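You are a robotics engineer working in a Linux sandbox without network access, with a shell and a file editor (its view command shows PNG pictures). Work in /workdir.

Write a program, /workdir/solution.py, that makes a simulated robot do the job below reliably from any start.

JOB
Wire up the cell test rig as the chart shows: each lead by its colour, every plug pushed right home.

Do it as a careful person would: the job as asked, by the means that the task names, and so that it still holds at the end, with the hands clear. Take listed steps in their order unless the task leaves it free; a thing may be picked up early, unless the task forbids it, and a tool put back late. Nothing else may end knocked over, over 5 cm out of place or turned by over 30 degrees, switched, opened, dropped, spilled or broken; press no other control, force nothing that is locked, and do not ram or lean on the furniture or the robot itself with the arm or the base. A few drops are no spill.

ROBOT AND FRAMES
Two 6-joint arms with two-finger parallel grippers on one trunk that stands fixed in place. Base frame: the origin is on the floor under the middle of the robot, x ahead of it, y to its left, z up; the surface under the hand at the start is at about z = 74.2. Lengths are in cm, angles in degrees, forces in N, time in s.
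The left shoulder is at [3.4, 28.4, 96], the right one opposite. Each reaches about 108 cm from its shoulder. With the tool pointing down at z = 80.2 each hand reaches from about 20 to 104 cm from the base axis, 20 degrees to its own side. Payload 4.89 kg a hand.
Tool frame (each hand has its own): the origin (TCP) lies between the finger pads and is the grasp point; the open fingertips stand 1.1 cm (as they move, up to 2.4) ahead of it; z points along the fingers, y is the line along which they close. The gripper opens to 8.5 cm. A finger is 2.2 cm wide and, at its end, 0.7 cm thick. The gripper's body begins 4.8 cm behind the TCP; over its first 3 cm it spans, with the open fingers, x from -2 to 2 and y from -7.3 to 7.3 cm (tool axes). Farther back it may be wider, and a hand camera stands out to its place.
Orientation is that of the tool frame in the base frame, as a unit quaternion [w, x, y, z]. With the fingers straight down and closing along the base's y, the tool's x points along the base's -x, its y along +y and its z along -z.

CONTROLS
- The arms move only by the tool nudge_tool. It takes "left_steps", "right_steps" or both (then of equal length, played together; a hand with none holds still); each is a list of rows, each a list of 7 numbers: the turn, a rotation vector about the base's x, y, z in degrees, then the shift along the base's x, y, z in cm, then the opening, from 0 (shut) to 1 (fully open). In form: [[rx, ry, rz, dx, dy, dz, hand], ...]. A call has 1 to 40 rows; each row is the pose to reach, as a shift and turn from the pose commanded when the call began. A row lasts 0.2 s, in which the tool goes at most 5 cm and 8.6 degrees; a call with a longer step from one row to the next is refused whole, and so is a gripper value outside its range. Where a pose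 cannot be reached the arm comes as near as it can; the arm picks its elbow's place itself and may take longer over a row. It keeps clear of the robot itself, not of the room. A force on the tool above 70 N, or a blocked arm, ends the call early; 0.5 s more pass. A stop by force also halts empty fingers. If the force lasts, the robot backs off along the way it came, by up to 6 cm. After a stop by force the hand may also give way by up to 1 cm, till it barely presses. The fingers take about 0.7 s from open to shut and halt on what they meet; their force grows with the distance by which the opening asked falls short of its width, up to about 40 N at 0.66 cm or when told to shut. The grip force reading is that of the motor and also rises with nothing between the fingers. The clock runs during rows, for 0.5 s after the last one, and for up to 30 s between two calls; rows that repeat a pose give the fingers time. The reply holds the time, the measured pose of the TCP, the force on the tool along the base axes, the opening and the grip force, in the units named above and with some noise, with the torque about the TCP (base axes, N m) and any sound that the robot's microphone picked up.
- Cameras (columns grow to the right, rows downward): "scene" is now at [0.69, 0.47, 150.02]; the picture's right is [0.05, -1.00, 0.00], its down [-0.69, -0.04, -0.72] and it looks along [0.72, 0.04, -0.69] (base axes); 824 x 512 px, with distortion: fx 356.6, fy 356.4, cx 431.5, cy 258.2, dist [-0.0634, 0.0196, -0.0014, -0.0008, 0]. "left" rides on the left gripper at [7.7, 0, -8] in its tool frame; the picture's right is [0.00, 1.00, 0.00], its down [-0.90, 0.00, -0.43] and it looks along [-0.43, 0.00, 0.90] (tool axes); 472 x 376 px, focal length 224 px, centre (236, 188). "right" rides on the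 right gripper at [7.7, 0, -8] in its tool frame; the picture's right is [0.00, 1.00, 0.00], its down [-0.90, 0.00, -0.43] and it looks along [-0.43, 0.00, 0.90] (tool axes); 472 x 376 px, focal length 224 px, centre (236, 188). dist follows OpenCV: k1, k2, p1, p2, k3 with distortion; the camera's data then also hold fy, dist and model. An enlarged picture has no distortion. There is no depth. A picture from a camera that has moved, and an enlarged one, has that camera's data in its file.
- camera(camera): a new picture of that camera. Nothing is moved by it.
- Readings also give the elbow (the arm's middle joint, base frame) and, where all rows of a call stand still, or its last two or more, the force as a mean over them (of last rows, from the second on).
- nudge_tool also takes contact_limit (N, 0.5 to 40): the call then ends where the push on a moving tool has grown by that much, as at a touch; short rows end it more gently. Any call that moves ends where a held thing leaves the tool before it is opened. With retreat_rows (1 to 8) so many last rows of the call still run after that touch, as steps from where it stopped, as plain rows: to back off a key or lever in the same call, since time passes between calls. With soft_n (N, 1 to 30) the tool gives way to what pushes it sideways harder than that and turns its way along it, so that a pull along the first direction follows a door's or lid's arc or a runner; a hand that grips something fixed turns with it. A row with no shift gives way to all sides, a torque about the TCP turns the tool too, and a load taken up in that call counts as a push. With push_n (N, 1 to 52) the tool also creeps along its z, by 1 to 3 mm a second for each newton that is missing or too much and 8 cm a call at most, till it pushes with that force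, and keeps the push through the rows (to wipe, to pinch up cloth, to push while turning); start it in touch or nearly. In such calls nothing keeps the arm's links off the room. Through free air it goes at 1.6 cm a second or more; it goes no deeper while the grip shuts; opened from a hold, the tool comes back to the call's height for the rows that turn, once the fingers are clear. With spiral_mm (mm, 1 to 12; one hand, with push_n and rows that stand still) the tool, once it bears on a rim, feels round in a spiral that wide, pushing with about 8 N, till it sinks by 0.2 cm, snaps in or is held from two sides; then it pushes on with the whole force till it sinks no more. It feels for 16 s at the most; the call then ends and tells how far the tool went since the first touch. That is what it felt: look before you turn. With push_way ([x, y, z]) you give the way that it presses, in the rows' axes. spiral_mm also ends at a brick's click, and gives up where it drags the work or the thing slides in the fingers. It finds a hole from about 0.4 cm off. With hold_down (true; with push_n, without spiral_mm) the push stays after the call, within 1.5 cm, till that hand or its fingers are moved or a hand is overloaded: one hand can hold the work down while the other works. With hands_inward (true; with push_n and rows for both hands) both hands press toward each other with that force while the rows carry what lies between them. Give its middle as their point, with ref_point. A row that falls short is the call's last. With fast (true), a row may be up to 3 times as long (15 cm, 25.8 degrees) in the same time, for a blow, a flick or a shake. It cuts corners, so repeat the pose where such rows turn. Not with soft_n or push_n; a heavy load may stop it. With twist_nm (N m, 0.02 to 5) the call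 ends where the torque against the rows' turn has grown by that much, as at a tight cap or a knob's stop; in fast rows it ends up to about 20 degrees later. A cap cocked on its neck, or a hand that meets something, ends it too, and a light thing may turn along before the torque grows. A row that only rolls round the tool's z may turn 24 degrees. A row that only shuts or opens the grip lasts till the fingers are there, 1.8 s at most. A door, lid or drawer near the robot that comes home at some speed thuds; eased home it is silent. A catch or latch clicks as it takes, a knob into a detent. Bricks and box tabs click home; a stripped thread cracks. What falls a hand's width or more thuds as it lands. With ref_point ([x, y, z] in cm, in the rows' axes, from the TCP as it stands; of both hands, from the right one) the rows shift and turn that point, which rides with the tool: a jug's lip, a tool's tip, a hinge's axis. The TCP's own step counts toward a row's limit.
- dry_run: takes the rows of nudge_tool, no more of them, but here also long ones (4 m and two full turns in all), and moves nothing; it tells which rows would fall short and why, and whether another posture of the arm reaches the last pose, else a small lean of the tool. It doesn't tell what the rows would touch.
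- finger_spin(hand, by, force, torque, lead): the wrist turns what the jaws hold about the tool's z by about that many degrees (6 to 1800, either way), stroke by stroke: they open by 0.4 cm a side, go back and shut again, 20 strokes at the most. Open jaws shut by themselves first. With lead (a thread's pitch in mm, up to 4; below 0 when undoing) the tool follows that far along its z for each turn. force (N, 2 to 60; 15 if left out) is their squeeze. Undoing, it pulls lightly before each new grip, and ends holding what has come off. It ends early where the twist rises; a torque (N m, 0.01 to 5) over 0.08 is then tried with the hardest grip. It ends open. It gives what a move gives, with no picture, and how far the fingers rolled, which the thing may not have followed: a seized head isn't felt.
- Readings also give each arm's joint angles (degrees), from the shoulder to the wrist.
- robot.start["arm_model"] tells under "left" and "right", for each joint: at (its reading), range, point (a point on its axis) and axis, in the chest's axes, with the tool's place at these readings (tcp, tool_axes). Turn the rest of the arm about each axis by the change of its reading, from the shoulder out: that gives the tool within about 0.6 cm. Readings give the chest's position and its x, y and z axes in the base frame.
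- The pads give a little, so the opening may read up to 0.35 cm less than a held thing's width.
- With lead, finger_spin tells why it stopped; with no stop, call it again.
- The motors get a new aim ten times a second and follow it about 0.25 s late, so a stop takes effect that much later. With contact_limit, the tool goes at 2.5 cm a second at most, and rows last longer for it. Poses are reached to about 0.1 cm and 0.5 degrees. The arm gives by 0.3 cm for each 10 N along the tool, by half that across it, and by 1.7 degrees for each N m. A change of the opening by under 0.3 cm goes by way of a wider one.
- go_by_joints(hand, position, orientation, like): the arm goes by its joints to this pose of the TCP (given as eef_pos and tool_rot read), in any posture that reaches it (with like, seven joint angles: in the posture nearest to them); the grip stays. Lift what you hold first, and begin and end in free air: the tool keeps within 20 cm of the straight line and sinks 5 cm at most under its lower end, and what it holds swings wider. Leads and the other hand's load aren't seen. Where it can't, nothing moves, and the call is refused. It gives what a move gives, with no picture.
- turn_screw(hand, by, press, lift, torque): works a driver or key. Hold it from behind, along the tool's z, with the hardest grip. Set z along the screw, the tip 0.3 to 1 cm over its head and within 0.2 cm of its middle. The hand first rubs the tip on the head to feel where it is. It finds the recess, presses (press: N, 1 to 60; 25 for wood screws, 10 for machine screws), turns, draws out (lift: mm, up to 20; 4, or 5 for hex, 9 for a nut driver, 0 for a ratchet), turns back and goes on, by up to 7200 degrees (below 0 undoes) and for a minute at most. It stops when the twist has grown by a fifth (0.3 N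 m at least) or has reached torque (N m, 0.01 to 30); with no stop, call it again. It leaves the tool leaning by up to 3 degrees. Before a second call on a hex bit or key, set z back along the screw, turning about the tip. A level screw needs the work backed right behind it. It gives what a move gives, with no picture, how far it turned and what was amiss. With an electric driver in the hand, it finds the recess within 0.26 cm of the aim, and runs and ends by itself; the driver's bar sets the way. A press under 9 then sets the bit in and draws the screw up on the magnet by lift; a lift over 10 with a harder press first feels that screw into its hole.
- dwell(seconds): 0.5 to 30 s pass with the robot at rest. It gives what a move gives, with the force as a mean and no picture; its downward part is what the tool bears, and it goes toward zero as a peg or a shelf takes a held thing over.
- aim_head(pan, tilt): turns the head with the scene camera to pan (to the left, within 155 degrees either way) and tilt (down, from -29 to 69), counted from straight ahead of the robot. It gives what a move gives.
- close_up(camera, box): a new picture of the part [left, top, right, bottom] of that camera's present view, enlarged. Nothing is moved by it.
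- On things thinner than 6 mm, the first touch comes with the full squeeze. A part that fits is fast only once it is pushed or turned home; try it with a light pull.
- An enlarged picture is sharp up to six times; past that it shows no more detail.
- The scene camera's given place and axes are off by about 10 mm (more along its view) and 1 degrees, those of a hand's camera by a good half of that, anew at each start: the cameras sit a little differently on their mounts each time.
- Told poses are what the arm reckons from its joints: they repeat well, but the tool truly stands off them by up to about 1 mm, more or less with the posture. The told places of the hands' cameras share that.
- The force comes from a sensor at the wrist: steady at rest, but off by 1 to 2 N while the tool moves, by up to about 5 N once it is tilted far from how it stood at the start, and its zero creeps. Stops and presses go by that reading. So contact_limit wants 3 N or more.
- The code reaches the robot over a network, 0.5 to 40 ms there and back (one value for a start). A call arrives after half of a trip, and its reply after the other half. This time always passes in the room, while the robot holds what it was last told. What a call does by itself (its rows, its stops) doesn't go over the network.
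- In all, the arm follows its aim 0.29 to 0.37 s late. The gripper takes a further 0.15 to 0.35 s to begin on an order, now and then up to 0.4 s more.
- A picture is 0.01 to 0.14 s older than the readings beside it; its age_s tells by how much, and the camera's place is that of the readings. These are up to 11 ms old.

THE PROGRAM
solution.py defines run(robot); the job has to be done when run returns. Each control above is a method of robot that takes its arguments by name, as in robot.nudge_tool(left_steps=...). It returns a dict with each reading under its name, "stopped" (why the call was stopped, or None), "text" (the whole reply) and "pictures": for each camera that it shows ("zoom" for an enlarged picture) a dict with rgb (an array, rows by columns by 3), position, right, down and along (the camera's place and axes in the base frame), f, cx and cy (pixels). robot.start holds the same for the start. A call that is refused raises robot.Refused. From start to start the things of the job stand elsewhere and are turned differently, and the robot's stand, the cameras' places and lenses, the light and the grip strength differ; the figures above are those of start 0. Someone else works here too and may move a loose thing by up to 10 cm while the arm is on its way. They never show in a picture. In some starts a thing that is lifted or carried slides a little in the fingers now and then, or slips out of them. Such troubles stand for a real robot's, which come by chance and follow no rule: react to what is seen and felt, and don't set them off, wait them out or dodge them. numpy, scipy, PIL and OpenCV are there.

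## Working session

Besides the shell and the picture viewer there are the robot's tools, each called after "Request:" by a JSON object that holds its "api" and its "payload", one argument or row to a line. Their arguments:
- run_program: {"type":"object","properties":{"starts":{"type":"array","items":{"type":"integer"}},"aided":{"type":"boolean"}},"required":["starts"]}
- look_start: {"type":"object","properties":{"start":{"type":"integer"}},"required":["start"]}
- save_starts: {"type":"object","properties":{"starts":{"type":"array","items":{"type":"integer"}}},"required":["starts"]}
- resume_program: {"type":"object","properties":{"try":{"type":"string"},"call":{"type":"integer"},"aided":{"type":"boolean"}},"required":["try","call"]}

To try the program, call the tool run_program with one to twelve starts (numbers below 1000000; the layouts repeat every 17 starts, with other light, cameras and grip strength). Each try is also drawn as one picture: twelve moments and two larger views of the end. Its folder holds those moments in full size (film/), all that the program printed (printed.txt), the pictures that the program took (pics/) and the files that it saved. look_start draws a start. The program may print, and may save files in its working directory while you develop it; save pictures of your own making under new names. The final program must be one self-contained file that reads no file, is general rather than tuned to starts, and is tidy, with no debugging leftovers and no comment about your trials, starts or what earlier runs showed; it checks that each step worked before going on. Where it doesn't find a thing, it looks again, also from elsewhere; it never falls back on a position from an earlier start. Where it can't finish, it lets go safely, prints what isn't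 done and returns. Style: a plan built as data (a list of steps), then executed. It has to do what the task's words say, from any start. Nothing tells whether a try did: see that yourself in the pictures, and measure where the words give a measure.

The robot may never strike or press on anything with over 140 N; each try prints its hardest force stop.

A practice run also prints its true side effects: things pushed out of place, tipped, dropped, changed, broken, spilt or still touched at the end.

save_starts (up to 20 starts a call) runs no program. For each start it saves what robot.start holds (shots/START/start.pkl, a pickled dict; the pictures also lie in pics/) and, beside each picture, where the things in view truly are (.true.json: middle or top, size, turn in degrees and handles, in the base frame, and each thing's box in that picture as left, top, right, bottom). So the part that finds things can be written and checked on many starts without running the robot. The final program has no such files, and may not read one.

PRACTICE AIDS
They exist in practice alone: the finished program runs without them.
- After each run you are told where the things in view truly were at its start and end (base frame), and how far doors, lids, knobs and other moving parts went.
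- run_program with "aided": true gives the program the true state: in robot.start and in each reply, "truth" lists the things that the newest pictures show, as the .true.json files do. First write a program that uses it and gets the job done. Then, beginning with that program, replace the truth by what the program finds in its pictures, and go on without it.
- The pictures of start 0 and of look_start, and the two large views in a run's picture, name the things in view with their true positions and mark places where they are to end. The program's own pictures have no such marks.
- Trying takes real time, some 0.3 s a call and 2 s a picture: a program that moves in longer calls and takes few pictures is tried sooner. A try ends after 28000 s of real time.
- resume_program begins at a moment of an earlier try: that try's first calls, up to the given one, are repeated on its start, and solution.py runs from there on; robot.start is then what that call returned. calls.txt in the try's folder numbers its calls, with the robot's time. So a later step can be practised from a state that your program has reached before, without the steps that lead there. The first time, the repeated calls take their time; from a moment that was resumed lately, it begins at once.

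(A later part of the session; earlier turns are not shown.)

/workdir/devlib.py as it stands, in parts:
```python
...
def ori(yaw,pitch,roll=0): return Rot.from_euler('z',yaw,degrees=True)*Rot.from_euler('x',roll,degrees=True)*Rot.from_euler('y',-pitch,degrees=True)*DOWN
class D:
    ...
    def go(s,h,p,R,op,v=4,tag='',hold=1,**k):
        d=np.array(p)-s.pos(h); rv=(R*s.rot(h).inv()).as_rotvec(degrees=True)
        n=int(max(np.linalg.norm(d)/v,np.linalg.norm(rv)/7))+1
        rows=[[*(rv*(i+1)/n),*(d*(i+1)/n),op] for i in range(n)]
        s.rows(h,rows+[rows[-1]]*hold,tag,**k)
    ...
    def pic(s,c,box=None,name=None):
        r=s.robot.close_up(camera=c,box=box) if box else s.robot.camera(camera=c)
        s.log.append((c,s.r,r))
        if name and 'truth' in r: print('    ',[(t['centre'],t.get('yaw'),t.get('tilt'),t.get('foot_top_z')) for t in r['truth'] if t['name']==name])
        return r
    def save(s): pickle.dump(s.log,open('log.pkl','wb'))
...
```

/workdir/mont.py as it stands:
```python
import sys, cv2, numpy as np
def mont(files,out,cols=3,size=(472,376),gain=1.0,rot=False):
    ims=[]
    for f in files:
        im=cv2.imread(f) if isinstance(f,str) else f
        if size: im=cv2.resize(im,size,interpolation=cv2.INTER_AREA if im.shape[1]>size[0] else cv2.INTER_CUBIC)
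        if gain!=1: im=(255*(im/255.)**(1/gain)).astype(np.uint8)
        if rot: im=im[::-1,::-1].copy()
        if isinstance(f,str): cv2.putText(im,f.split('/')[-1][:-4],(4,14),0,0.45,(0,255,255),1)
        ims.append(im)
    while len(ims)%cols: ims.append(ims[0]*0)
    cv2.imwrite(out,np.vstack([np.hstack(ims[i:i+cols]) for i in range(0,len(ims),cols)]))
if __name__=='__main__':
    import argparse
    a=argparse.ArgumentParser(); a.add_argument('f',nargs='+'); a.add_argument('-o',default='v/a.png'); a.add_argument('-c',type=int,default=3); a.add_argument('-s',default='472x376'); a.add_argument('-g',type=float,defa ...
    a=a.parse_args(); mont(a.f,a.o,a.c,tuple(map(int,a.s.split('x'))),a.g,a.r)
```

Request:
{"api": "run_program", "payload": {
  "starts": [1,2,3,4,6,8,11,13],
  "aided": true
}}

```text
start 1: the program ran to its end; ended at 72 s after 50 calls; force stops 0; side effects: none; picture: runs/006_start1/film.png
truly, at the start (base frame, cm): yellow lead middle [60.8, 36.0, 74.5]; yellow plug middle [72.0, 33.7, 74.8], turned -121.0 degrees; yellow plug middle [68.2, 27.2, 74.8], turned -121.0 degrees; green lead middle [65.9, 16.8, 74.6]; green plug middle [76.1, 21.8, 74.8], turned -82.0 degrees; green plug middle [77.2, 14.4, 74.8], turned -86.0 degrees; black lead middle [61.9, 6.2, 74.4]; black plug middle [77.4, 9.2, 74.8], turned -115.0 degrees; black plug middle [69.1, -7.7, 74.8], turned -116.0 degrees; red lead middle [61.9, -16.5, 74.5]; red plug middle [72.5, -12.2, 74.8], turned -88.0 degrees; red plug middle [72.8, -19.8, 74.8], turned -88.0 degrees; blue lead middle [66.3, -27.7, 74.5]; blue plug middle [77.7, -29.2, 74.8], turned -117.0 degrees; blue plug middle [74.3, -35.9, 74.8], turned -117.0 degrees
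truly, at the end (base frame, cm): yellow lead middle [60.8, 36.0, 74.5]; yellow plug middle [72.0, 33.7, 74.8], turned -121.0 degrees; yellow plug middle [68.2, 27.2, 74.8], turned -121.0 degrees; green lead middle [65.6, 18.2, 74.5]; green plug middle [76.2, 21.9, 74.8], turned -86.0 degrees; green plug middle [76.6, 14.6, 74.8], turned -94.0 degrees; black lead middle [61.7, 5.3, 74.4]; black plug middle [77.5, 9.2, 74.8], turned -115.0 degrees; black plug middle [69.1, -7.8, 74.8], turned -112.0 degrees; red lead middle [61.7, -17.1, 74.5]; red plug middle [72.2, -12.3, 74.8], turned -85.0 degrees; red plug middle [72.8, -19.8, 74.8], turned -87.0 degrees; blue lead middle [66.3, -27.7, 74.5]; blue plug middle [77.7, -29.2, 74.8], turned -117.0 degrees; blue plug middle [74.3, -35.9, 74.8], turned -117.0 degrees

start 2: the program ran to its end; ended at 73 s after 50 calls; force stops 0; side effects: none; picture: runs/006_start2/film.png
truly, at the start (base frame, cm): yellow lead middle [59.1, 24.4, 74.5]; yellow plug middle [70.5, 25.7, 74.8], turned -103.0 degrees; yellow plug middle [68.8, 18.3, 74.8], turned -103.0 degrees; green lead middle [59.6, 11.1, 74.5]; green plug middle [70.7, 14.2, 74.8], turned -94.0 degrees; green plug middle [70.2, 6.6, 74.8], turned -94.0 degrees; black lead middle [52.9, -8.9, 74.4]; black plug middle [65.2, 0.9, 74.8], turned -88.0 degrees; black plug middle [65.7, -17.9, 74.8], turned -88.0 degrees; red lead middle [59.0, -23.6, 74.5]; red plug middle [70.4, -23.7, 74.8], turned -109.0 degrees; red plug middle [67.9, -30.8, 74.8], turned -109.0 degrees; blue lead middle [62.1, -48.8, 74.4]; blue plug middle [69.3, -39.9, 74.8], turned -58.0 degrees; blue plug middle [73.3, -46.3, 74.8], turned -58.0 degrees
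truly, at the end (base frame, cm): yellow lead middle [59.1, 24.4, 74.5]; yellow plug middle [70.5, 25.7, 74.8], turned -103.0 degrees; yellow plug middle [68.8, 18.3, 74.8], turned -103.0 degrees; green lead middle [59.5, 10.7, 74.5]; green plug middle [70.7, 14.3, 74.8], turned -93.0 degrees; green plug middle [70.0, 6.8, 74.8], turned -84.0 degrees; black lead middle [53.0, -9.7, 74.4]; black plug middle [65.2, 0.9, 74.8], turned -88.0 degrees; black plug middle [65.8, -17.8, 74.8], turned -87.0 degrees; red lead middle [58.6, -24.8, 74.5]; red plug middle [70.4, -23.7, 74.8], turned -98.0 degrees; red plug middle [67.9, -30.7, 74.8], turned -106.0 degrees; blue lead middle [62.1, -48.8, 74.4]; blue plug middle [69.3, -39.9, 74.8], turned -58.0 degrees; blue plug middle [73.3, -46.3, 74.8], turned -58.0 degrees; pencil middle [93.3, -58.9, 82.9], turned -29.0 degrees

start 3: the program ran to its end; ended at 75 s after 50 calls; force stops 0; side effects: none; picture: runs/006_start3/film.png
truly, at the start (base frame, cm): yellow lead middle [61.3, 20.1, 74.4]; yellow plug middle [72.6, 22.0, 74.8], turned -100.0 degrees; yellow plug middle [71.3, 14.5, 74.8], turned -100.0 degrees; green lead middle [61.8, 7.6, 74.5]; green plug middle [73.4, 10.2, 74.8], turned -96.0 degrees; green plug middle [71.7, 2.4, 74.9], turned -96.0 degrees; black lead middle [69.7, -2.6, 74.4]; black plug middle [82.0, 7.2, 74.8], turned -89.0 degrees; black plug middle [82.5, -11.6, 74.8], turned -88.0 degrees; red lead middle [59.9, -13.6, 74.4]; red plug middle [70.5, -9.4, 74.9], turned -88.0 degrees; red plug middle [70.8, -17.0, 74.8], turned -88.0 degrees; blue lead middle [64.3, -26.0, 74.5]; blue plug middle [75.4, -23.4, 74.8], turned -96.0 degrees; blue plug middle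 [74.6, -31.0, 74.8], turned -96.0 degrees
truly, at the end (base frame, cm): yellow lead middle [61.3, 20.1, 74.4]; yellow plug middle [72.6, 22.0, 74.8], turned -100.0 degrees; yellow plug middle [71.3, 14.5, 74.8], turned -100.0 degrees; green lead middle [61.7, 7.4, 74.5]; green plug middle [73.4, 10.2, 74.8], turned -96.0 degrees; green plug middle [71.5, 2.4, 74.8], turned -89.0 degrees; black lead middle [69.9, -2.7, 74.4]; black plug middle [82.0, 7.2, 74.8], turned -89.0 degrees; black plug middle [82.6, -11.6, 74.8], turned -85.0 degrees; red lead middle [59.8, -14.0, 74.4]; red plug middle [70.3, -9.5, 74.8], turned -87.0 degrees; red plug middle [70.8, -17.1, 74.8], turned -85.0 degrees; blue lead middle [64.3, -26.0, 74.5]; blue plug middle [75.4, -23.4, 74.8], turned -96.0 degrees; blue plug middle [74.6, -31.0, 74.8], turned -96.0 degrees

start 4: the program ran to its end; ended at 73 s after 50 calls; force stops 0; side effects: none; picture: runs/006_start4/film.png
truly, at the start (base frame, cm): yellow lead middle [82.4, 35.3, 74.5]; yellow plug middle [92.4, 40.9, 74.8], turned -80.0 degrees; yellow plug middle [93.7, 33.4, 74.8], turned -80.0 degrees; green lead middle [73.1, 15.6, 74.5]; green plug middle [82.3, 22.2, 74.8], turned -72.0 degrees; green plug middle [84.6, 15.0, 74.8], turned -72.0 degrees; black lead middle [66.8, -2.0, 74.5]; black plug middle [74.9, 11.4, 74.8], turned -68.0 degrees; black plug middle [81.9, -6.1, 74.8], turned -68.0 degrees; red lead middle [71.7, -15.0, 74.6]; red plug middle [82.6, -11.9, 74.8], turned -92.0 degrees; red plug middle [82.3, -19.4, 74.8], turned -93.0 degrees; blue lead middle [68.6, -33.4, 74.5]; blue plug middle [78.5, -27.7, 74.8], turned -80.0 degrees; blue plug middle [79.9, -35.2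, 74.8], turned -80.0 degrees
truly, at the end (base frame, cm): yellow lead middle [82.4, 35.3, 74.5]; yellow plug middle [92.4, 40.9, 74.8], turned -80.0 degrees; yellow plug middle [93.7, 33.4, 74.8], turned -80.0 degrees; green lead middle [72.8, 16.0, 74.5]; green plug middle [82.2, 22.3, 74.8], turned -72.0 degrees; green plug middle [84.5, 15.1, 74.8], turned -75.0 degrees; black lead middle [66.8, -2.0, 74.5]; black plug middle [74.9, 11.4, 74.8], turned -68.0 degrees; black plug middle [81.9, -6.1, 74.9], turned -68.0 degrees; red lead middle [71.7, -12.8, 74.6]; red plug middle [82.8, -11.9, 74.8], turned -108.0 degrees; red plug middle [81.6, -19.1, 74.8], turned -106.0 degrees; blue lead middle [68.6, -33.4, 74.5]; blue plug middle [78.5, -27.7, 74.8], turned -80.0 degrees; blue plug middle [79.9, -35.2, 74.8], turned -80.0 degrees

start 6: the program ran to its end; ended at 74 s after 50 calls; force stops 0; side effects: none; picture: runs/006_start6/film.png
truly, at the start (base frame, cm): yellow lead middle [58.5, 27.8, 74.4]; yellow plug middle [67.8, 34.5, 74.8], turned -74.0 degrees; yellow plug middle [69.9, 27.2, 74.8], turned -74.0 degrees; green lead middle [58.5, 17.2, 74.5]; green plug middle [69.1, 21.8, 74.8], turned -86.0 degrees; green plug middle [69.5, 14.0, 74.8], turned -86.0 degrees; black lead middle [66.4, 6.6, 74.4]; black plug middle [79.3, 15.7, 74.8], turned -92.0 degrees; black plug middle [78.7, -3.1, 74.8], turned -92.0 degrees; red lead middle [67.2, -12.3, 74.5]; red plug middle [77.9, -8.0, 74.8], turned -87.0 degrees; red plug middle [78.2, -15.6, 74.8], turned -87.0 degrees; blue lead middle [68.3, -28.9, 74.5]; blue plug middle [79.7, -28.1, 74.8], turned -106.0 degrees; blue plug middle [77.7, -35.4, 74.8], turned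 -106.0 degrees; calculator middle [98.0, 51.5, 75.0], turned -78.0 degrees
truly, at the end (base frame, cm): yellow lead middle [58.5, 27.8, 74.4]; yellow plug middle [67.8, 34.5, 74.8], turned -74.0 degrees; yellow plug middle [69.9, 27.2, 74.8], turned -74.0 degrees; green lead middle [58.4, 17.3, 74.5]; green plug middle [69.0, 21.8, 74.8], turned -87.0 degrees; green plug middle [69.4, 14.0, 74.8], turned -86.0 degrees; black lead middle [66.6, 6.4, 74.4]; black plug middle [79.4, 15.6, 74.8], turned -92.0 degrees; black plug middle [78.8, -3.1, 74.8], turned -91.0 degrees; red lead middle [67.1, -13.0, 74.5]; red plug middle [77.6, -8.1, 74.8], turned -84.0 degrees; red plug middle [78.2, -15.5, 74.8], turned -85.0 degrees; blue lead middle [68.3, -28.9, 74.5]; blue plug middle [79.7, -28.1, 74.8], turned -106.0 degrees; blue plug middle [77.7, -35.4, 74.8], turned -106.0 degrees

start 8: the program ran to its end; ended at 69 s after 50 calls; force stops 0; side effects: none; picture: runs/006_start8/film.png
truly, at the start (base frame, cm): yellow lead middle [58.3, 40.2, 74.4]; yellow plug middle [69.6, 38.6, 74.8], turned -117.0 degrees; yellow plug middle [66.1, 31.8, 74.8], turned -117.0 degrees; green lead middle [57.1, 14.8, 74.5]; green plug middle [64.7, 23.4, 74.8], turned -61.0 degrees; green plug middle [68.4, 16.7, 74.8], turned -61.0 degrees; black lead middle [58.9, -7.1, 74.4]; black plug middle [71.0, 2.9, 74.8], turned -87.0 degrees; black plug middle [71.9, -15.8, 74.8], turned -87.0 degrees; red lead middle [51.3, -7.9, 74.6]; red plug middle [62.4, -4.9, 74.8], turned -95.0 degrees; red plug middle [61.8, -12.7, 74.8], turned -94.0 degrees; blue lead middle [69.9, -35.9, 74.4]; blue plug middle [80.7, -31.9, 74.8], turned -89.0 degrees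; blue plug middle [80.8, -39.5, 74.6], turned -89.0 degrees
truly, at the end (base frame, cm): yellow lead middle [58.3, 40.2, 74.4]; yellow plug middle [69.6, 38.6, 74.8], turned -117.0 degrees; yellow plug middle [66.1, 31.8, 74.8], turned -117.0 degrees; green lead middle [57.0, 14.7, 74.5]; green plug middle [64.7, 23.4, 74.8], turned -61.0 degrees; green plug middle [68.0, 16.9, 74.8], turned -55.0 degrees; black lead middle [59.0, -7.1, 74.4]; black plug middle [71.0, 2.9, 74.8], turned -87.0 degrees; black plug middle [72.0, -15.8, 74.8], turned -86.0 degrees; red lead middle [51.2, -8.7, 74.6]; red plug middle [62.2, -5.1, 74.8], turned -90.0 degrees; red plug middle [61.8, -12.7, 74.8], turned -92.0 degrees; blue lead middle [69.9, -35.9, 74.4]; blue plug middle [80.7, -31.9, 74.8], turned -89.0 degrees; blue plug middle [80.8, -39.5, 74.6], turned -89.0 degrees; pencil middle [93.3, -48.9, 82.9], turned -29.0 degrees

start 11: the program ran to its end; ended at 72 s after 50 calls; force stops 0; side effects: none; picture: runs/006_start11/film.png
truly, at the start (base frame, cm): yellow lead middle [63.0, 39.3, 74.4]; yellow plug middle [74.7, 39.7, 74.8], turned -100.0 degrees; yellow plug middle [72.4, 33.7, 74.8], turned -104.0 degrees; green lead middle [67.2, 26.2, 74.5]; green plug middle [78.8, 25.9, 74.8], turned -105.0 degrees; green plug middle [75.8, 18.8, 74.8], turned -112.0 degrees; black lead middle [62.4, 4.5, 74.4]; black plug middle [76.9, 10.5, 74.8], turned -104.0 degrees; black plug middle [72.3, -7.7, 74.8], turned -104.0 degrees; red lead middle [64.4, -13.7, 74.5]; red plug middle [75.8, -12.9, 74.8], turned -105.0 degrees; red plug middle [73.8, -20.2, 74.8], turned -105.0 degrees; blue lead middle [73.6, -33.1, 74.5]; blue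 plug middle [84.9, -31.2, 74.8], turned -100.0 degrees; blue plug middle [83.6, -38.8, 74.8], turned -100.0 degrees
truly, at the end (base frame, cm): yellow lead middle [63.0, 39.3, 74.4]; yellow plug middle [74.7, 39.7, 74.8], turned -100.0 degrees; yellow plug middle [72.4, 33.7, 74.8], turned -104.0 degrees; green lead middle [66.8, 25.1, 74.5]; green plug middle [78.8, 25.9, 74.8], turned -105.0 degrees; green plug middle [75.7, 18.9, 74.8], turned -96.0 degrees; black lead middle [62.2, 3.2, 74.4]; black plug middle [76.9, 10.6, 74.8], turned -99.0 degrees; black plug middle [72.3, -7.8, 74.8], turned -102.0 degrees; red lead middle [64.1, -14.7, 74.5]; red plug middle [75.7, -12.9, 74.8], turned -96.0 degrees; red plug middle [73.8, -20.2, 74.8], turned -103.0 degrees; blue lead middle [73.6, -33.1, 74.5]; blue plug middle [84.9, -31.2, 74.8], turned -100.0 degrees; blue plug middle [83.6, -38.8, 74.8], turned -100.0 degrees

start 13: the program ran to its end; ended at 71 s after 50 calls; force stops 0; side effects: none; picture: runs/006_start13/film.png
truly, at the start (base frame, cm): yellow lead middle [68.6, 23.3, 74.5]; yellow plug middle [77.1, 30.9, 74.8], turned -68.0 degrees; yellow plug middle [80.0, 23.9, 74.8], turned -68.0 degrees; green lead middle [62.5, 17.6, 74.6]; green plug middle [73.9, 16.4, 74.8], turned -115.0 degrees; green plug middle [70.6, 9.5, 74.8], turned -115.0 degrees; black lead middle [55.1, -2.1, 74.4]; black plug middle [70.3, 1.8, 74.8], turned -113.0 degrees; black plug middle [63.0, -15.6, 74.8], turned -113.0 degrees; red lead middle [58.7, -19.9, 74.5]; red plug middle [69.8, -22.7, 74.8], turned -124.0 degrees; red plug middle [65.6, -29.1, 74.8], turned -124.0 degrees; blue lead middle [65.5, -44.1, 74.5]; blue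 plug middle [73.7, -36.1, 74.8], turned -65.0 degrees; blue plug middle [76.9, -42.9, 74.8], turned -65.0 degrees; pencil middle [93.3, -58.9, 82.9], turned -29.0 degrees
truly, at the end (base frame, cm): yellow lead middle [68.6, 23.3, 74.5]; yellow plug middle [77.1, 30.9, 74.8], turned -68.0 degrees; yellow plug middle [80.0, 23.9, 74.8], turned -68.0 degrees; green lead middle [62.3, 17.1, 74.6]; green plug middle [73.9, 16.4, 74.8], turned -115.0 degrees; green plug middle [70.6, 9.6, 74.8], turned -105.0 degrees; black lead middle [54.8, -3.1, 74.4]; black plug middle [70.4, 1.8, 74.8], turned -108.0 degrees; black plug middle [63.2, -15.6, 74.8], turned -111.0 degrees; red lead middle [58.0, -21.1, 74.5]; red plug middle [69.8, -22.8, 74.8], turned -109.0 degrees; red plug middle [65.6, -29.1, 74.8], turned -120.0 degrees; blue lead middle [65.5, -44.1, 74.5]; blue plug middle [73.7, -36.1, 74.8], turned -65.0 degrees; blue plug middle [76.9, -42.9, 74.8], turned -65.0 degrees; pencil middle [93.3, -58.9, 82.9], turned -29.0 degrees
```

```bash
cd /workdir; for D in $(ls -d runs/* | tail -8); do echo $D; cut -c1-250 $D/out.txt; done
```

```text
runs/006_start1
red 0 11.1 [  1.15   0.06  -2.15  90.   -88.  ] 1.43 30.7
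black 0 34.1 [   1.05   -0.55   -2.07   90.   -117.  ] 1.43 30.7
green 0 56.7 [  1.2    0.11  -2.16  90.   -82.  ] 1.43 30.8
runs/006_start11
red 0 11.4 [   1.08   -0.26   -2.13   90.   -106.  ] 1.45 30.9
black 0 34.0 [   1.02   -0.3    -2.23   90.   -104.  ] 1.45 30.9
green 0 56.6 [   1.1    -0.35   -2.09   90.   -106.  ] 1.45 31.0
runs/006_start13
red 0 11.1 [   0.96   -0.6    -2.08   90.   -124.  ] 1.44 36.9
black 0 32.9 [   0.99   -0.5    -2.15   90.   -116.  ] 1.44 36.4
green 0 55.5 [   1.07   -0.5    -2.09   89.   -115.  ] 1.44 36.7
runs/006_start2
red 0 11.6 [   1.05   -0.34   -2.02   90.   -109.  ] 1.43 28.0
black 0 33.9 [  1.2    0.04  -2.15  90.   -88.  ] 1.43 27.7
green 0 57.0 [  1.1   -0.02  -2.14  90.   -93.  ] 1.43 27.2
runs/006_start3
red 0 11.2 [  1.13  -0.04  -2.14  90.   -87.  ] 1.44 30.9
black 0 34.5 [  1.1   -0.07  -2.11  90.   -88.  ] 1.44 30.6
green 0 58.2 [  1.16  -0.13  -2.14  90.   -96.  ] 1.44 30.8
runs/006_start4
red 0 11.3 [  1.21  -0.01  -2.12  90.   -93.  ] 1.44 37.3
black 0 34.3 [  1.02   0.47  -2.04  90.   -68.  ] 1.44 36.7
green 0 57.2 [  0.97   0.4   -2.21  90.   -72.  ] 1.44 37.0
runs/006_start6
red 0 13.2 [  1.12   0.01  -2.11  90.   -87.  ] 1.45 36.9
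black 0 36.2 [  1.08  -0.08  -2.14  90.   -92.  ] 1.45 37.0
green 0 59.0 [  1.14   0.09  -2.11  90.   -86.  ] 1.45 37.1
runs/006_start8
red 0 11.0 [  1.06  -0.09  -2.06  89.   -95.  ] 1.45 41.1
black 0 33.0 [  1.11   0.05  -2.06  90.   -87.  ] 1.45 42.2
green 0 54.3 [  0.94   0.57  -2.14  90.   -61.  ] 1.45 41.7
```

```bash
cd /workdir; python3 - <<'EOF'
import pickle,glob,cv2
from mont import mont
ims=[]
for D in sorted(glob.glob('runs/006_*')):
    log=pickle.load(open(D+'/log.pkl','rb'))
    for i in (2,4): ims.append(log[i][2]['pictures']['zoom']['rgb'][::-1,::-1,::-1][:,100:372].copy())
mont(ims[0::2]+ims[1::2],'v/a.png',8,(240,332))
fs=[sorted(glob.glob(D+'/pics/*zoom.png'))[0] for D in sorted(glob.glob('runs/006_*'))]
mont([fs[3],fs[6]],'v/b.png',2,(824,510))
EOF
```

```text
(no output)
```

View /workdir/v/a.png

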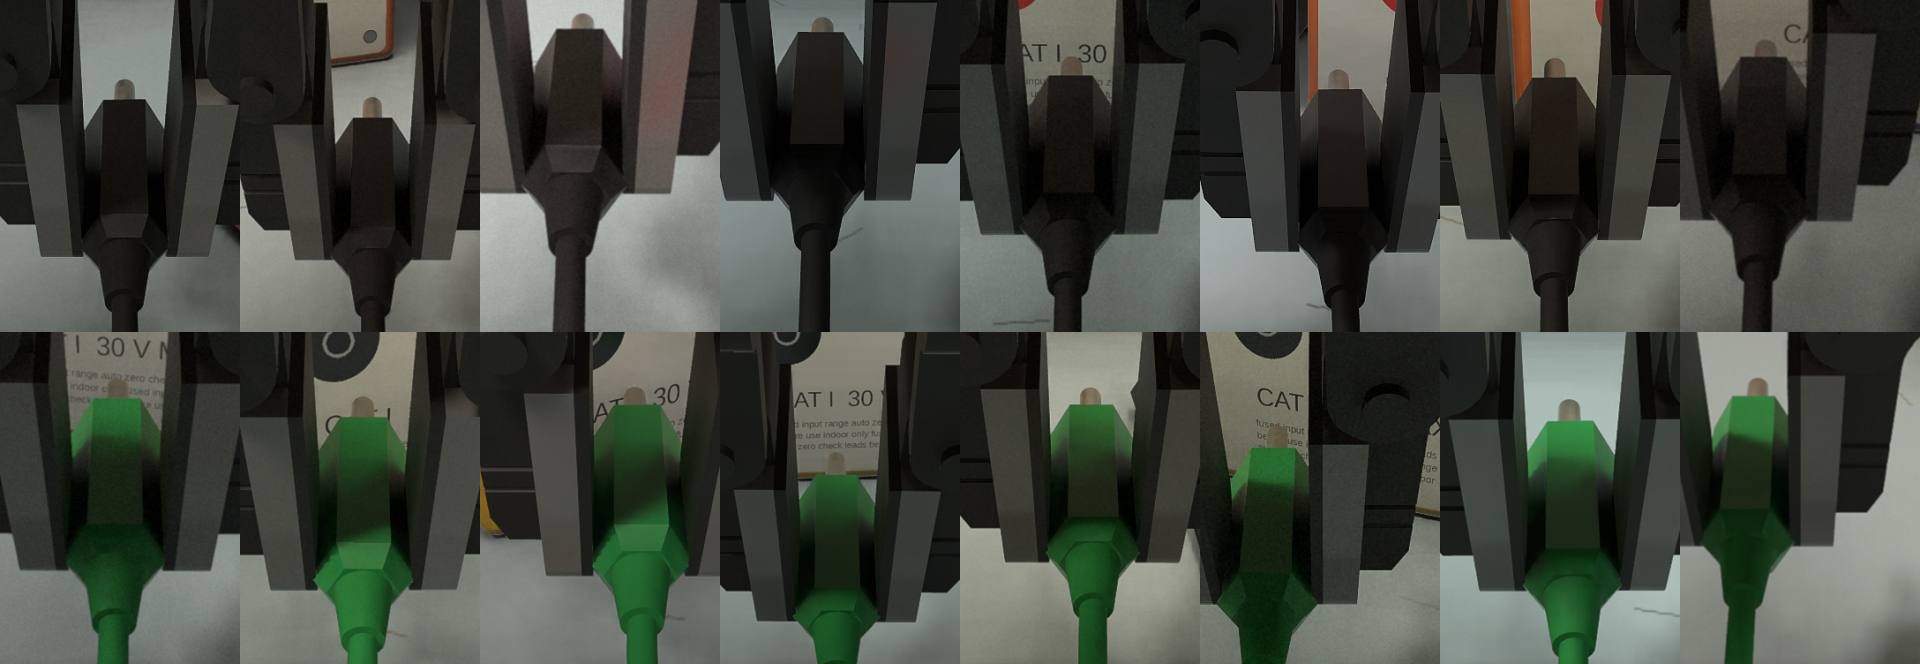

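View /workdir/v/b.png

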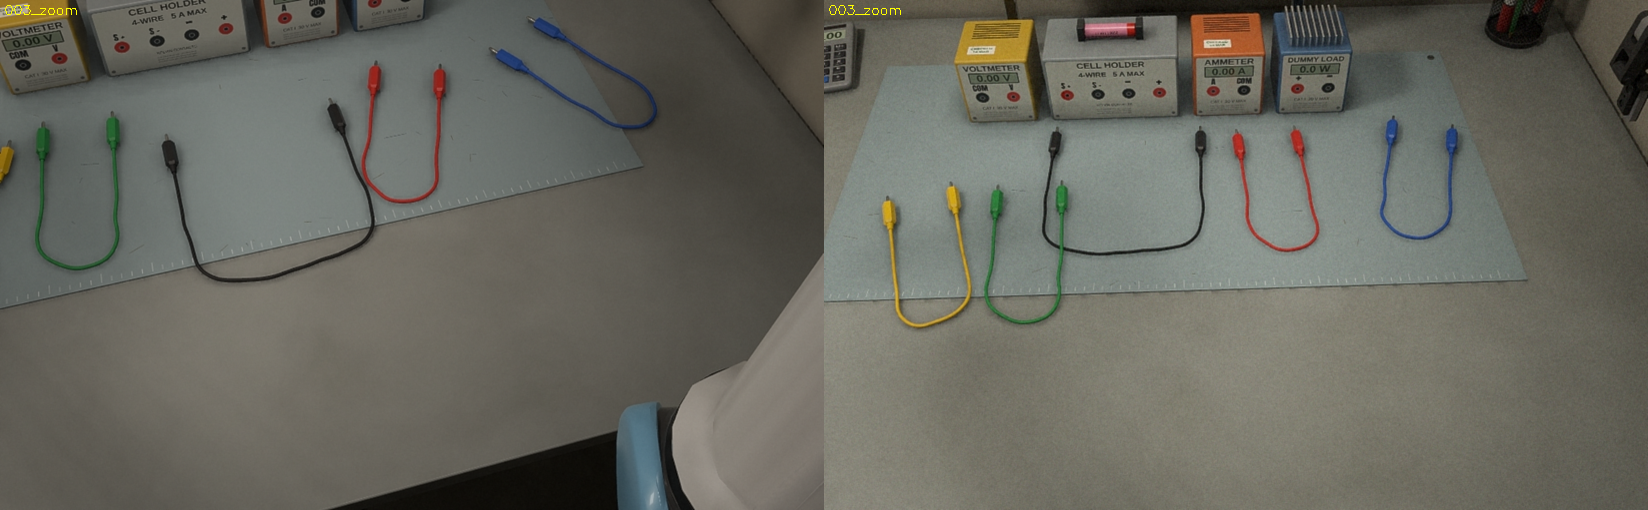

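```bash
cd /workdir; python3 -c "
import pickle
for s in range(17):
    p=pickle.load(open(f'shots/{s}/start.pkl','rb'))['pictures']; q=p['scene']; print(s,q.get('model'),q.get('dist'),q['f'],q.get('fy'),q['cx'],q['cy'],q['rgb'].shape,[k for k in p['left'] if k in('dist','fy')],p['left']['cx'],p['right']['cy'])
"
cat devlib.py > solution.py; cat >> solution.py <<'EOF'
def run(robot):
    d=D(robot); d.show=lambda *a:None
    d.go('right',[52,-42,104],ori(0,0),1); d.go('left',[52,42,104],ori(0,0),1)
    robot.aim_head(pan=0,tilt=45)
    p=d.pic('scene')['pictures']['scene']
    def shot(P):
        q=(np.array(P,float)-p['position'])@np.array([p['right'],p['down'],p['along']]).T
        uv=q[:,:2]/q[:,2:]*p['f']+[p['cx'],p['cy']]
        d.pic('scene',[int(x) for x in (*np.maximum(uv.min(0),0),*np.minimum(uv.max(0),[824,512]))])
    shot([[75,-36,78],[75,36,78],[105,0,78]])
    shot([[102,-36,84],[102,30,84],[102,0,118]])
    shot([[96,-6,74],[40,-6,74],[96,50,74],[55,50,74]])
    shot([[96,6,74],[40,6,74],[96,-50,74],[55,-50,74]])
    d.save()
EOF
```

```text
0 radial [-0.0634  0.0196 -0.0014 -0.0008  0.    ] 356.6 356.4 431.5 258.2 (512, 824, 3) [] 236.0 188.0
1 radial [-0.0634  0.0196 -0.0014 -0.0008  0.    ] 447.7 447.4 431.5 258.2 (512, 824, 3) [] 236.0 188.0
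2 radial [-0.0634  0.0196 -0.0014 -0.0008  0.    ] 373.0 372.8 431.5 258.2 (512, 824, 3) [] 236.0 188.0
3 radial [-0.0634  0.0196 -0.0014 -0.0008  0.    ] 403.4 403.2 431.5 258.2 (512, 824, 3) [] 236.0 188.0
4 radial [-0.0634  0.0196 -0.0014 -0.0008  0.    ] 370.4 370.2 431.5 258.2 (512, 824, 3) [] 236.0 188.0
5 radial [-0.0634  0.0196 -0.0014 -0.0008  0.    ] 381.5 381.3 431.5 258.2 (512, 824, 3) [] 236.0 188.0
6 radial [-0.0634  0.0196 -0.0014 -0.0008  0.    ] 354.3 354.1 431.5 258.2 (512, 824, 3) [] 236.0 188.0
7 radial [-0.0634  0.0196 -0.0014 -0.0008  0.    ] 342.3 342.1 431.5 258.2 (512, 824, 3) [] 236.0 188.0
8 radial [-0.0634  0.0196 -0.0014 -0.0008  0.    ] 376.7 376.5 431.5 258.2 (512, 824, 3) [] 236.0 188.0
9 radial [-0.0634  0.0196 -0.0014 -0.0008  0.    ] 469.5 469.2 431.5 258.2 (512, 824, 3) [] 236.0 188.0
10 radial [-0.0634  0.0196 -0.0014 -0.0008  0.    ] 380.6 380.4 431.5 258.2 (512, 824, 3) [] 236.0 188.0
11 radial [-0.0634  0.0196 -0.0014 -0.0008  0.    ] 349.6 349.4 431.5 258.2 (512, 824, 3) [] 236.0 188.0
12 radial [-0.0634  0.0196 -0.0014 -0.0008  0.    ] 343.4 343.2 431.5 258.2 (512, 824, 3) [] 236.0 188.0
13 radial [-0.0634  0.0196 -0.0014 -0.0008  0.    ] 449.1 448.8 431.5 258.2 (512, 824, 3) [] 236.0 188.0
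14 radial [-0.0634  0.0196 -0.0014 -0.0008  0.    ] 447.8 447.5 431.5 258.2 (512, 824, 3) [] 236.0 188.0
15 radial [-0.0634  0.0196 -0.0014 -0.0008  0.    ] 417.5 417.2 431.5 258.2 (512, 824, 3) [] 236.0 188.0
16 radial [-0.0634  0.0196 -0.0014 -0.0008  0.    ] 454.1 453.8 431.5 258.2 (512, 824, 3) [] 236.0 188.0
```

Request:
{"api": "run_program", "payload": {
  "starts": [19,20,21,24,25,26,27,29,31],
  "aided": true
}}

```text
start 19: the program ran to its end; ended at 5 s after 8 calls; force stops 0; side effects: none; picture: runs/007_start19/film.png
truly, at the start (base frame, cm): yellow lead middle [59.1, 24.4, 74.5]; yellow plug middle [70.5, 25.7, 74.8], turned -103.0 degrees; yellow plug middle [68.8, 18.3, 74.8], turned -103.0 degrees; green lead middle [59.6, 11.1, 74.5]; green plug middle [70.7, 14.2, 74.8], turned -94.0 degrees; green plug middle [70.2, 6.6, 74.8], turned -94.0 degrees; black lead middle [52.9, -8.9, 74.4]; black plug middle [65.2, 0.9, 74.8], turned -88.0 degrees; black plug middle [65.7, -17.9, 74.8], turned -88.0 degrees; red lead middle [59.0, -23.6, 74.5]; red plug middle [70.4, -23.7, 74.8], turned -109.0 degrees; red plug middle [67.9, -30.8, 74.8], turned -109.0 degrees; blue lead middle [62.1, -48.8, 74.4]; blue plug middle [69.3, -39.9, 74.8], turned -58.0 degrees; blue plug middle [73.3, -46.3, 74.8], turned -58.0 degrees
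truly, at the end (base frame, cm): yellow lead middle [59.1, 24.4, 74.5]; yellow plug middle [70.5, 25.7, 74.8], turned -103.0 degrees; yellow plug middle [68.8, 18.3, 74.8], turned -103.0 degrees; green lead middle [59.6, 11.1, 74.5]; green plug middle [70.7, 14.2, 74.8], turned -94.0 degrees; green plug middle [70.2, 6.6, 74.8], turned -94.0 degrees; black lead middle [52.9, -8.9, 74.4]; black plug middle [65.2, 0.9, 74.8], turned -88.0 degrees; black plug middle [65.7, -17.9, 74.8], turned -88.0 degrees; red lead middle [59.0, -23.6, 74.5]; red plug middle [70.4, -23.7, 74.8], turned -109.0 degrees; red plug middle [67.9, -30.8, 74.8], turned -109.0 degrees; blue lead middle [62.1, -48.8, 74.4]; blue plug middle [69.3, -39.9, 74.8], turned -58.0 degrees; blue plug middle [73.3, -46.3, 74.8], turned -58.0 degrees

start 20: the program ran to its end; ended at 5 s after 8 calls; force stops 0; side effects: none; picture: runs/007_start20/film.png
truly, at the start (base frame, cm): yellow lead middle [61.3, 20.1, 74.4]; yellow plug middle [72.6, 22.0, 74.8], turned -100.0 degrees; yellow plug middle [71.3, 14.5, 74.8], turned -100.0 degrees; green lead middle [61.8, 7.6, 74.5]; green plug middle [73.4, 10.2, 74.8], turned -96.0 degrees; green plug middle [71.7, 2.4, 74.9], turned -96.0 degrees; black lead middle [69.7, -2.6, 74.4]; black plug middle [82.0, 7.2, 74.8], turned -89.0 degrees; black plug middle [82.5, -11.6, 74.8], turned -88.0 degrees; red lead middle [59.9, -13.6, 74.4]; red plug middle [70.5, -9.4, 74.9], turned -88.0 degrees; red plug middle [70.8, -17.0, 74.8], turned -88.0 degrees; blue lead middle [64.3, -26.0, 74.5]; blue plug middle [75.4, -23.4, 74.8], turned -96.0 degrees; blue plug middle [74.6, -31.0, 74.8], turned -96.0 degrees
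truly, at the end (base frame, cm): yellow lead middle [61.3, 20.1, 74.4]; yellow plug middle [72.6, 22.0, 74.8], turned -100.0 degrees; yellow plug middle [71.3, 14.5, 74.8], turned -100.0 degrees; green lead middle [61.8, 7.6, 74.5]; green plug middle [73.4, 10.2, 74.8], turned -96.0 degrees; green plug middle [71.7, 2.4, 74.9], turned -96.0 degrees; black lead middle [69.7, -2.6, 74.4]; black plug middle [82.0, 7.2, 74.8], turned -89.0 degrees; black plug middle [82.5, -11.6, 74.8], turned -88.0 degrees; red lead middle [59.9, -13.6, 74.4]; red plug middle [70.5, -9.4, 74.9], turned -88.0 degrees; red plug middle [70.8, -17.0, 74.8], turned -88.0 degrees; blue lead middle [64.3, -26.0, 74.5]; blue plug middle [75.4, -23.4, 74.8], turned -96.0 degrees; blue plug middle [74.6, -31.0, 74.8], turned -96.0 degrees

start 21: the program ran to its end; ended at 5 s after 8 calls; force stops 0; side effects: none; picture: runs/007_start21/film.png
truly, at the start (base frame, cm): yellow lead middle [82.4, 35.3, 74.5]; yellow plug middle [92.4, 40.9, 74.8], turned -80.0 degrees; yellow plug middle [93.7, 33.4, 74.8], turned -80.0 degrees; green lead middle [73.1, 15.6, 74.5]; green plug middle [82.3, 22.2, 74.8], turned -72.0 degrees; green plug middle [84.6, 15.0, 74.8], turned -72.0 degrees; black lead middle [66.8, -2.0, 74.5]; black plug middle [74.9, 11.4, 74.8], turned -68.0 degrees; black plug middle [81.9, -6.1, 74.8], turned -68.0 degrees; red lead middle [71.7, -15.0, 74.6]; red plug middle [82.6, -11.9, 74.8], turned -92.0 degrees; red plug middle [82.3, -19.4, 74.8], turned -93.0 degrees; blue lead middle [68.6, -33.4, 74.5]; blue plug middle [78.5, -27.7, 74.8], turned -80.0 degrees; blue plug middle [79.9, -35.2, 74.8], turned -80.0 degrees
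truly, at the end (base frame, cm): yellow lead middle [82.4, 35.3, 74.5]; yellow plug middle [92.4, 40.9, 74.8], turned -80.0 degrees; yellow plug middle [93.7, 33.4, 74.8], turned -80.0 degrees; green lead middle [73.1, 15.6, 74.5]; green plug middle [82.3, 22.2, 74.8], turned -72.0 degrees; green plug middle [84.6, 15.0, 74.8], turned -72.0 degrees; black lead middle [66.8, -2.0, 74.5]; black plug middle [74.9, 11.4, 74.8], turned -68.0 degrees; black plug middle [81.9, -6.1, 74.8], turned -68.0 degrees; red lead middle [71.7, -15.0, 74.6]; red plug middle [82.6, -11.9, 74.8], turned -92.0 degrees; red plug middle [82.3, -19.4, 74.8], turned -93.0 degrees; blue lead middle [68.6, -33.4, 74.5]; blue plug middle [78.5, -27.7, 74.8], turned -80.0 degrees; blue plug middle [79.9, -35.2, 74.8], turned -80.0 degrees

start 24: the program ran to its end; ended at 5 s after 8 calls; force stops 0; side effects: none; picture: runs/007_start24/film.png
truly, at the start (base frame, cm): yellow lead middle [53.4, 22.1, 74.5]; yellow plug middle [63.7, 27.0, 74.8], turned -84.0 degrees; yellow plug middle [64.5, 19.5, 74.8], turned -84.0 degrees; green lead middle [51.7, 1.9, 74.5]; green plug middle [62.8, 5.0, 74.8], turned -94.0 degrees; green plug middle [62.3, -2.6, 74.8], turned -94.0 degrees; black lead middle [56.3, -9.2, 74.5]; black plug middle [68.2, 1.0, 74.8], turned -86.0 degrees; black plug middle [69.5, -17.7, 74.8], turned -86.0 degrees; red lead middle [48.1, -23.7, 74.4]; red plug middle [56.2, -15.6, 74.8], turned -64.0 degrees; red plug middle [59.5, -22.5, 74.8], turned -65.0 degrees; blue lead middle [58.5, -33.8, 74.5]; blue plug middle [69.9, -35.2, 74.8], turned -116.0 degrees; blue plug middle [66.5, -42.0, 74.8], turned -116.0 degrees; pencil middle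 [88.3, -58.9, 82.9], turned -29.0 degrees
truly, at the end (base frame, cm): yellow lead middle [53.4, 22.1, 74.5]; yellow plug middle [63.7, 27.0, 74.8], turned -84.0 degrees; yellow plug middle [64.5, 19.5, 74.8], turned -84.0 degrees; green lead middle [51.7, 1.9, 74.5]; green plug middle [62.8, 5.0, 74.8], turned -94.0 degrees; green plug middle [62.3, -2.6, 74.8], turned -94.0 degrees; black lead middle [56.3, -9.2, 74.5]; black plug middle [68.2, 1.0, 74.8], turned -86.0 degrees; black plug middle [69.5, -17.7, 74.8], turned -86.0 degrees; red lead middle [48.1, -23.7, 74.4]; red plug middle [56.2, -15.6, 74.8], turned -64.0 degrees; red plug middle [59.5, -22.5, 74.8], turned -65.0 degrees; blue lead middle [58.5, -33.8, 74.5]; blue plug middle [69.9, -35.2, 74.8], turned -116.0 degrees; blue plug middle [66.5, -42.0, 74.8], turned -116.0 degrees; pencil middle [88.3, -58.9, 82.9], turned -29.0 degrees

start 25: the program ran to its end; ended at 6 s after 8 calls; force stops 0; side effects: none; picture: runs/007_start25/film.png
truly, at the start (base frame, cm): yellow lead middle [58.3, 40.2, 74.4]; yellow plug middle [69.6, 38.6, 74.8], turned -117.0 degrees; yellow plug middle [66.1, 31.8, 74.8], turned -117.0 degrees; green lead middle [57.1, 14.8, 74.5]; green plug middle [64.7, 23.4, 74.8], turned -61.0 degrees; green plug middle [68.4, 16.7, 74.8], turned -61.0 degrees; black lead middle [58.9, -7.1, 74.4]; black plug middle [71.0, 2.9, 74.8], turned -87.0 degrees; black plug middle [71.9, -15.8, 74.8], turned -87.0 degrees; red lead middle [51.3, -7.9, 74.6]; red plug middle [62.4, -4.9, 74.8], turned -95.0 degrees; red plug middle [61.8, -12.7, 74.8], turned -94.0 degrees; blue lead middle [69.9, -35.9, 74.4]; blue plug middle [80.7, -31.9,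 74.8], turned -89.0 degrees; blue plug middle [80.8, -39.5, 74.6], turned -89.0 degrees
truly, at the end (base frame, cm): yellow lead middle [58.3, 40.2, 74.4]; yellow plug middle [69.6, 38.6, 74.8], turned -117.0 degrees; yellow plug middle [66.1, 31.8, 74.8], turned -117.0 degrees; green lead middle [57.1, 14.8, 74.5]; green plug middle [64.7, 23.4, 74.8], turned -61.0 degrees; green plug middle [68.4, 16.7, 74.8], turned -61.0 degrees; black lead middle [58.9, -7.1, 74.4]; black plug middle [71.0, 2.9, 74.8], turned -87.0 degrees; black plug middle [71.9, -15.8, 74.8], turned -87.0 degrees; red lead middle [51.3, -7.9, 74.6]; red plug middle [62.4, -4.9, 74.8], turned -95.0 degrees; red plug middle [61.8, -12.7, 74.8], turned -94.0 degrees; blue lead middle [69.9, -35.9, 74.4]; blue plug middle [80.7, -31.9, 74.8], turned -89.0 degrees; blue plug middle [80.8, -39.5, 74.6], turned -89.0 degrees

start 26: the program ran to its end; ended at 6 s after 8 calls; force stops 0; side effects: none; picture: runs/007_start26/film.png
truly, at the start (base frame, cm): yellow lead middle [75.4, 43.7, 74.4]; yellow plug middle [86.6, 41.3, 74.8], turned -122.0 degrees; yellow plug middle [82.6, 34.8, 74.8], turned -122.0 degrees; green lead middle [60.0, 22.2, 74.5]; green plug middle [71.4, 23.4, 74.8], turned -103.0 degrees; green plug middle [69.7, 16.0, 74.8], turned -103.0 degrees; black lead middle [64.1, 6.4, 74.4]; black plug middle [77.9, 13.7, 74.8], turned -99.0 degrees; black plug middle [75.0, -4.8, 74.8], turned -99.0 degrees; red lead middle [62.7, -17.3, 74.5]; red plug middle [72.7, -11.5, 74.8], turned -79.0 degrees; red plug middle [74.1, -19.0, 74.8], turned -79.0 degrees; blue lead middle [62.1, -34.4, 74.5]; blue plug middle [68.4, -24.8, 74.8], turned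 -53.0 degrees; blue plug middle [73.0, -30.9, 74.8], turned -53.0 degrees
truly, at the end (base frame, cm): yellow lead middle [75.4, 43.7, 74.4]; yellow plug middle [86.6, 41.3, 74.8], turned -122.0 degrees; yellow plug middle [82.6, 34.8, 74.8], turned -122.0 degrees; green lead middle [60.0, 22.2, 74.5]; green plug middle [71.4, 23.4, 74.8], turned -103.0 degrees; green plug middle [69.7, 16.0, 74.8], turned -103.0 degrees; black lead middle [64.1, 6.4, 74.4]; black plug middle [77.9, 13.7, 74.8], turned -99.0 degrees; black plug middle [75.0, -4.8, 74.8], turned -99.0 degrees; red lead middle [62.7, -17.3, 74.5]; red plug middle [72.7, -11.5, 74.8], turned -79.0 degrees; red plug middle [74.1, -19.0, 74.8], turned -79.0 degrees; blue lead middle [62.1, -34.4, 74.5]; blue plug middle [68.4, -24.8, 74.8], turned -53.0 degrees; blue plug middle [73.0, -30.9, 74.8], turned -53.0 degrees

start 27: the program ran to its end; ended at 5 s after 8 calls; force stops 0; side effects: none; picture: runs/007_start27/film.png
truly, at the start (base frame, cm): yellow lead middle [75.7, 33.5, 74.5]; yellow plug middle [85.6, 39.3, 74.8], turned -79.0 degrees; yellow plug middle [87.1, 31.9, 74.8], turned -79.0 degrees; green lead middle [67.5, 12.0, 74.6]; green plug middle [78.5, 15.0, 74.8], turned -94.0 degrees; green plug middle [78.0, 7.5, 74.8], turned -94.0 degrees; black lead middle [64.3, 1.6, 74.4]; black plug middle [76.3, 11.5, 74.8], turned -87.0 degrees; black plug middle [77.4, -7.3, 74.8], turned -87.0 degrees; red lead middle [56.6, -17.7, 74.5]; red plug middle [65.8, -10.8, 74.8], turned -73.0 degrees; red plug middle [68.1, -18.2, 74.9], turned -71.0 degrees; blue lead middle [67.4, -19.0, 74.5]; blue plug middle [78.8, -17.7, 74.8], turned -103.0 degrees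; blue plug middle [77.1, -25.1, 74.8], turned -103.0 degrees
truly, at the end (base frame, cm): yellow lead middle [75.7, 33.5, 74.5]; yellow plug middle [85.6, 39.3, 74.8], turned -79.0 degrees; yellow plug middle [87.1, 31.9, 74.8], turned -79.0 degrees; green lead middle [67.5, 12.0, 74.6]; green plug middle [78.5, 15.0, 74.8], turned -94.0 degrees; green plug middle [78.0, 7.5, 74.8], turned -94.0 degrees; black lead middle [64.3, 1.6, 74.4]; black plug middle [76.3, 11.5, 74.8], turned -87.0 degrees; black plug middle [77.4, -7.3, 74.8], turned -87.0 degrees; red lead middle [56.6, -17.7, 74.5]; red plug middle [65.8, -10.8, 74.8], turned -73.0 degrees; red plug middle [68.1, -18.2, 74.9], turned -71.0 degrees; blue lead middle [67.4, -19.0, 74.5]; blue plug middle [78.8, -17.7, 74.8], turned -103.0 degrees; blue plug middle [77.1, -25.1, 74.8], turned -103.0 degrees

start 29: the program ran to its end; ended at 6 s after 8 calls; force stops 0; side effects: none; picture: runs/007_start29/film.png
truly, at the start (base frame, cm): yellow lead middle [83.4, 36.2, 74.5]; yellow plug middle [94.2, 40.1, 74.8], turned -90.0 degrees; yellow plug middle [94.3, 32.5, 74.8], turned -90.0 degrees; green lead middle [64.2, 11.2, 74.4]; green plug middle [75.1, 14.9, 74.8], turned -91.0 degrees; green plug middle [75.0, 7.2, 74.8], turned -91.0 degrees; black lead middle [66.1, 7.6, 74.5]; black plug middle [82.8, 11.0, 74.8], turned -120.0 degrees; black plug middle [73.4, -5.3, 74.8], turned -120.0 degrees; red lead middle [68.5, -12.3, 74.5]; red plug middle [79.9, -11.4, 74.8], turned -105.0 degrees; red plug middle [78.0, -18.7, 74.8], turned -105.0 degrees; blue lead middle [70.5, -34.9, 74.5]; blue plug middle [79.7, -28.0, 74.8], turned -72.0 degrees; blue plug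 middle [82.0, -35.2, 74.8], turned -72.0 degrees
truly, at the end (base frame, cm): yellow lead middle [83.4, 36.2, 74.5]; yellow plug middle [94.2, 40.1, 74.8], turned -90.0 degrees; yellow plug middle [94.3, 32.5, 74.8], turned -90.0 degrees; green lead middle [64.2, 11.2, 74.4]; green plug middle [75.1, 14.9, 74.8], turned -91.0 degrees; green plug middle [75.0, 7.2, 74.8], turned -91.0 degrees; black lead middle [66.1, 7.6, 74.5]; black plug middle [82.8, 11.0, 74.8], turned -120.0 degrees; black plug middle [73.4, -5.3, 74.8], turned -120.0 degrees; red lead middle [68.5, -12.3, 74.5]; red plug middle [79.9, -11.4, 74.8], turned -105.0 degrees; red plug middle [78.0, -18.7, 74.8], turned -105.0 degrees; blue lead middle [70.5, -34.9, 74.5]; blue plug middle [79.7, -28.0, 74.8], turned -72.0 degrees; blue plug middle [82.0, -35.2, 74.8], turned -72.0 degrees

start 31: the program ran to its end; ended at 6 s after 8 calls; force stops 0; side effects: none; picture: runs/007_start31/film.png
truly, at the start (base frame, cm): yellow lead middle [77.0, 29.2, 74.5]; yellow plug middle [86.4, 36.3, 74.8], turned -72.0 degrees; yellow plug middle [88.2, 28.8, 74.8], turned -72.0 degrees; green lead middle [69.7, 22.3, 74.6]; green plug middle [81.0, 19.9, 74.8], turned -120.0 degrees; green plug middle [76.8, 13.6, 74.8], turned -122.0 degrees; black lead middle [66.4, -3.9, 74.4]; black plug middle [79.4, 5.0, 74.8], turned -93.0 degrees; black plug middle [78.6, -13.8, 74.8], turned -93.0 degrees; red lead middle [70.1, -22.3, 74.5]; red plug middle [80.9, -18.6, 74.8], turned -91.0 degrees; red plug middle [80.8, -26.2, 74.8], turned -91.0 degrees; blue lead middle [73.8, -38.7, 74.5]; blue plug middle [84.7, -35.0, 74.8], turned -91.0 degrees; blue plug middle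 [84.6, -42.7, 74.8], turned -91.0 degrees; pencil middle [103.3, -53.9, 82.9], turned -29.0 degrees
truly, at the end (base frame, cm): yellow lead middle [77.0, 29.2, 74.5]; yellow plug middle [86.4, 36.3, 74.8], turned -72.0 degrees; yellow plug middle [88.2, 28.8, 74.8], turned -72.0 degrees; green lead middle [69.7, 22.3, 74.6]; green plug middle [81.0, 19.9, 74.8], turned -120.0 degrees; green plug middle [76.8, 13.6, 74.8], turned -122.0 degrees; black lead middle [66.4, -3.9, 74.4]; black plug middle [79.4, 5.0, 74.8], turned -93.0 degrees; black plug middle [78.6, -13.8, 74.8], turned -93.0 degrees; red lead middle [70.1, -22.3, 74.5]; red plug middle [80.9, -18.6, 74.8], turned -91.0 degrees; red plug middle [80.8, -26.2, 74.8], turned -91.0 degrees; blue lead middle [73.8, -38.7, 74.5]; blue plug middle [84.7, -35.0, 74.8], turned -91.0 degrees; blue plug middle [84.6, -42.7, 74.8], turned -91.0 degrees
```

```bash
cd /workdir; python3 mont.py $(for s in 19 29 31; do ls runs/007_start$s/pics/*zoom.png; done) -c 4 -s 494x307
```

```text
(no output)
```

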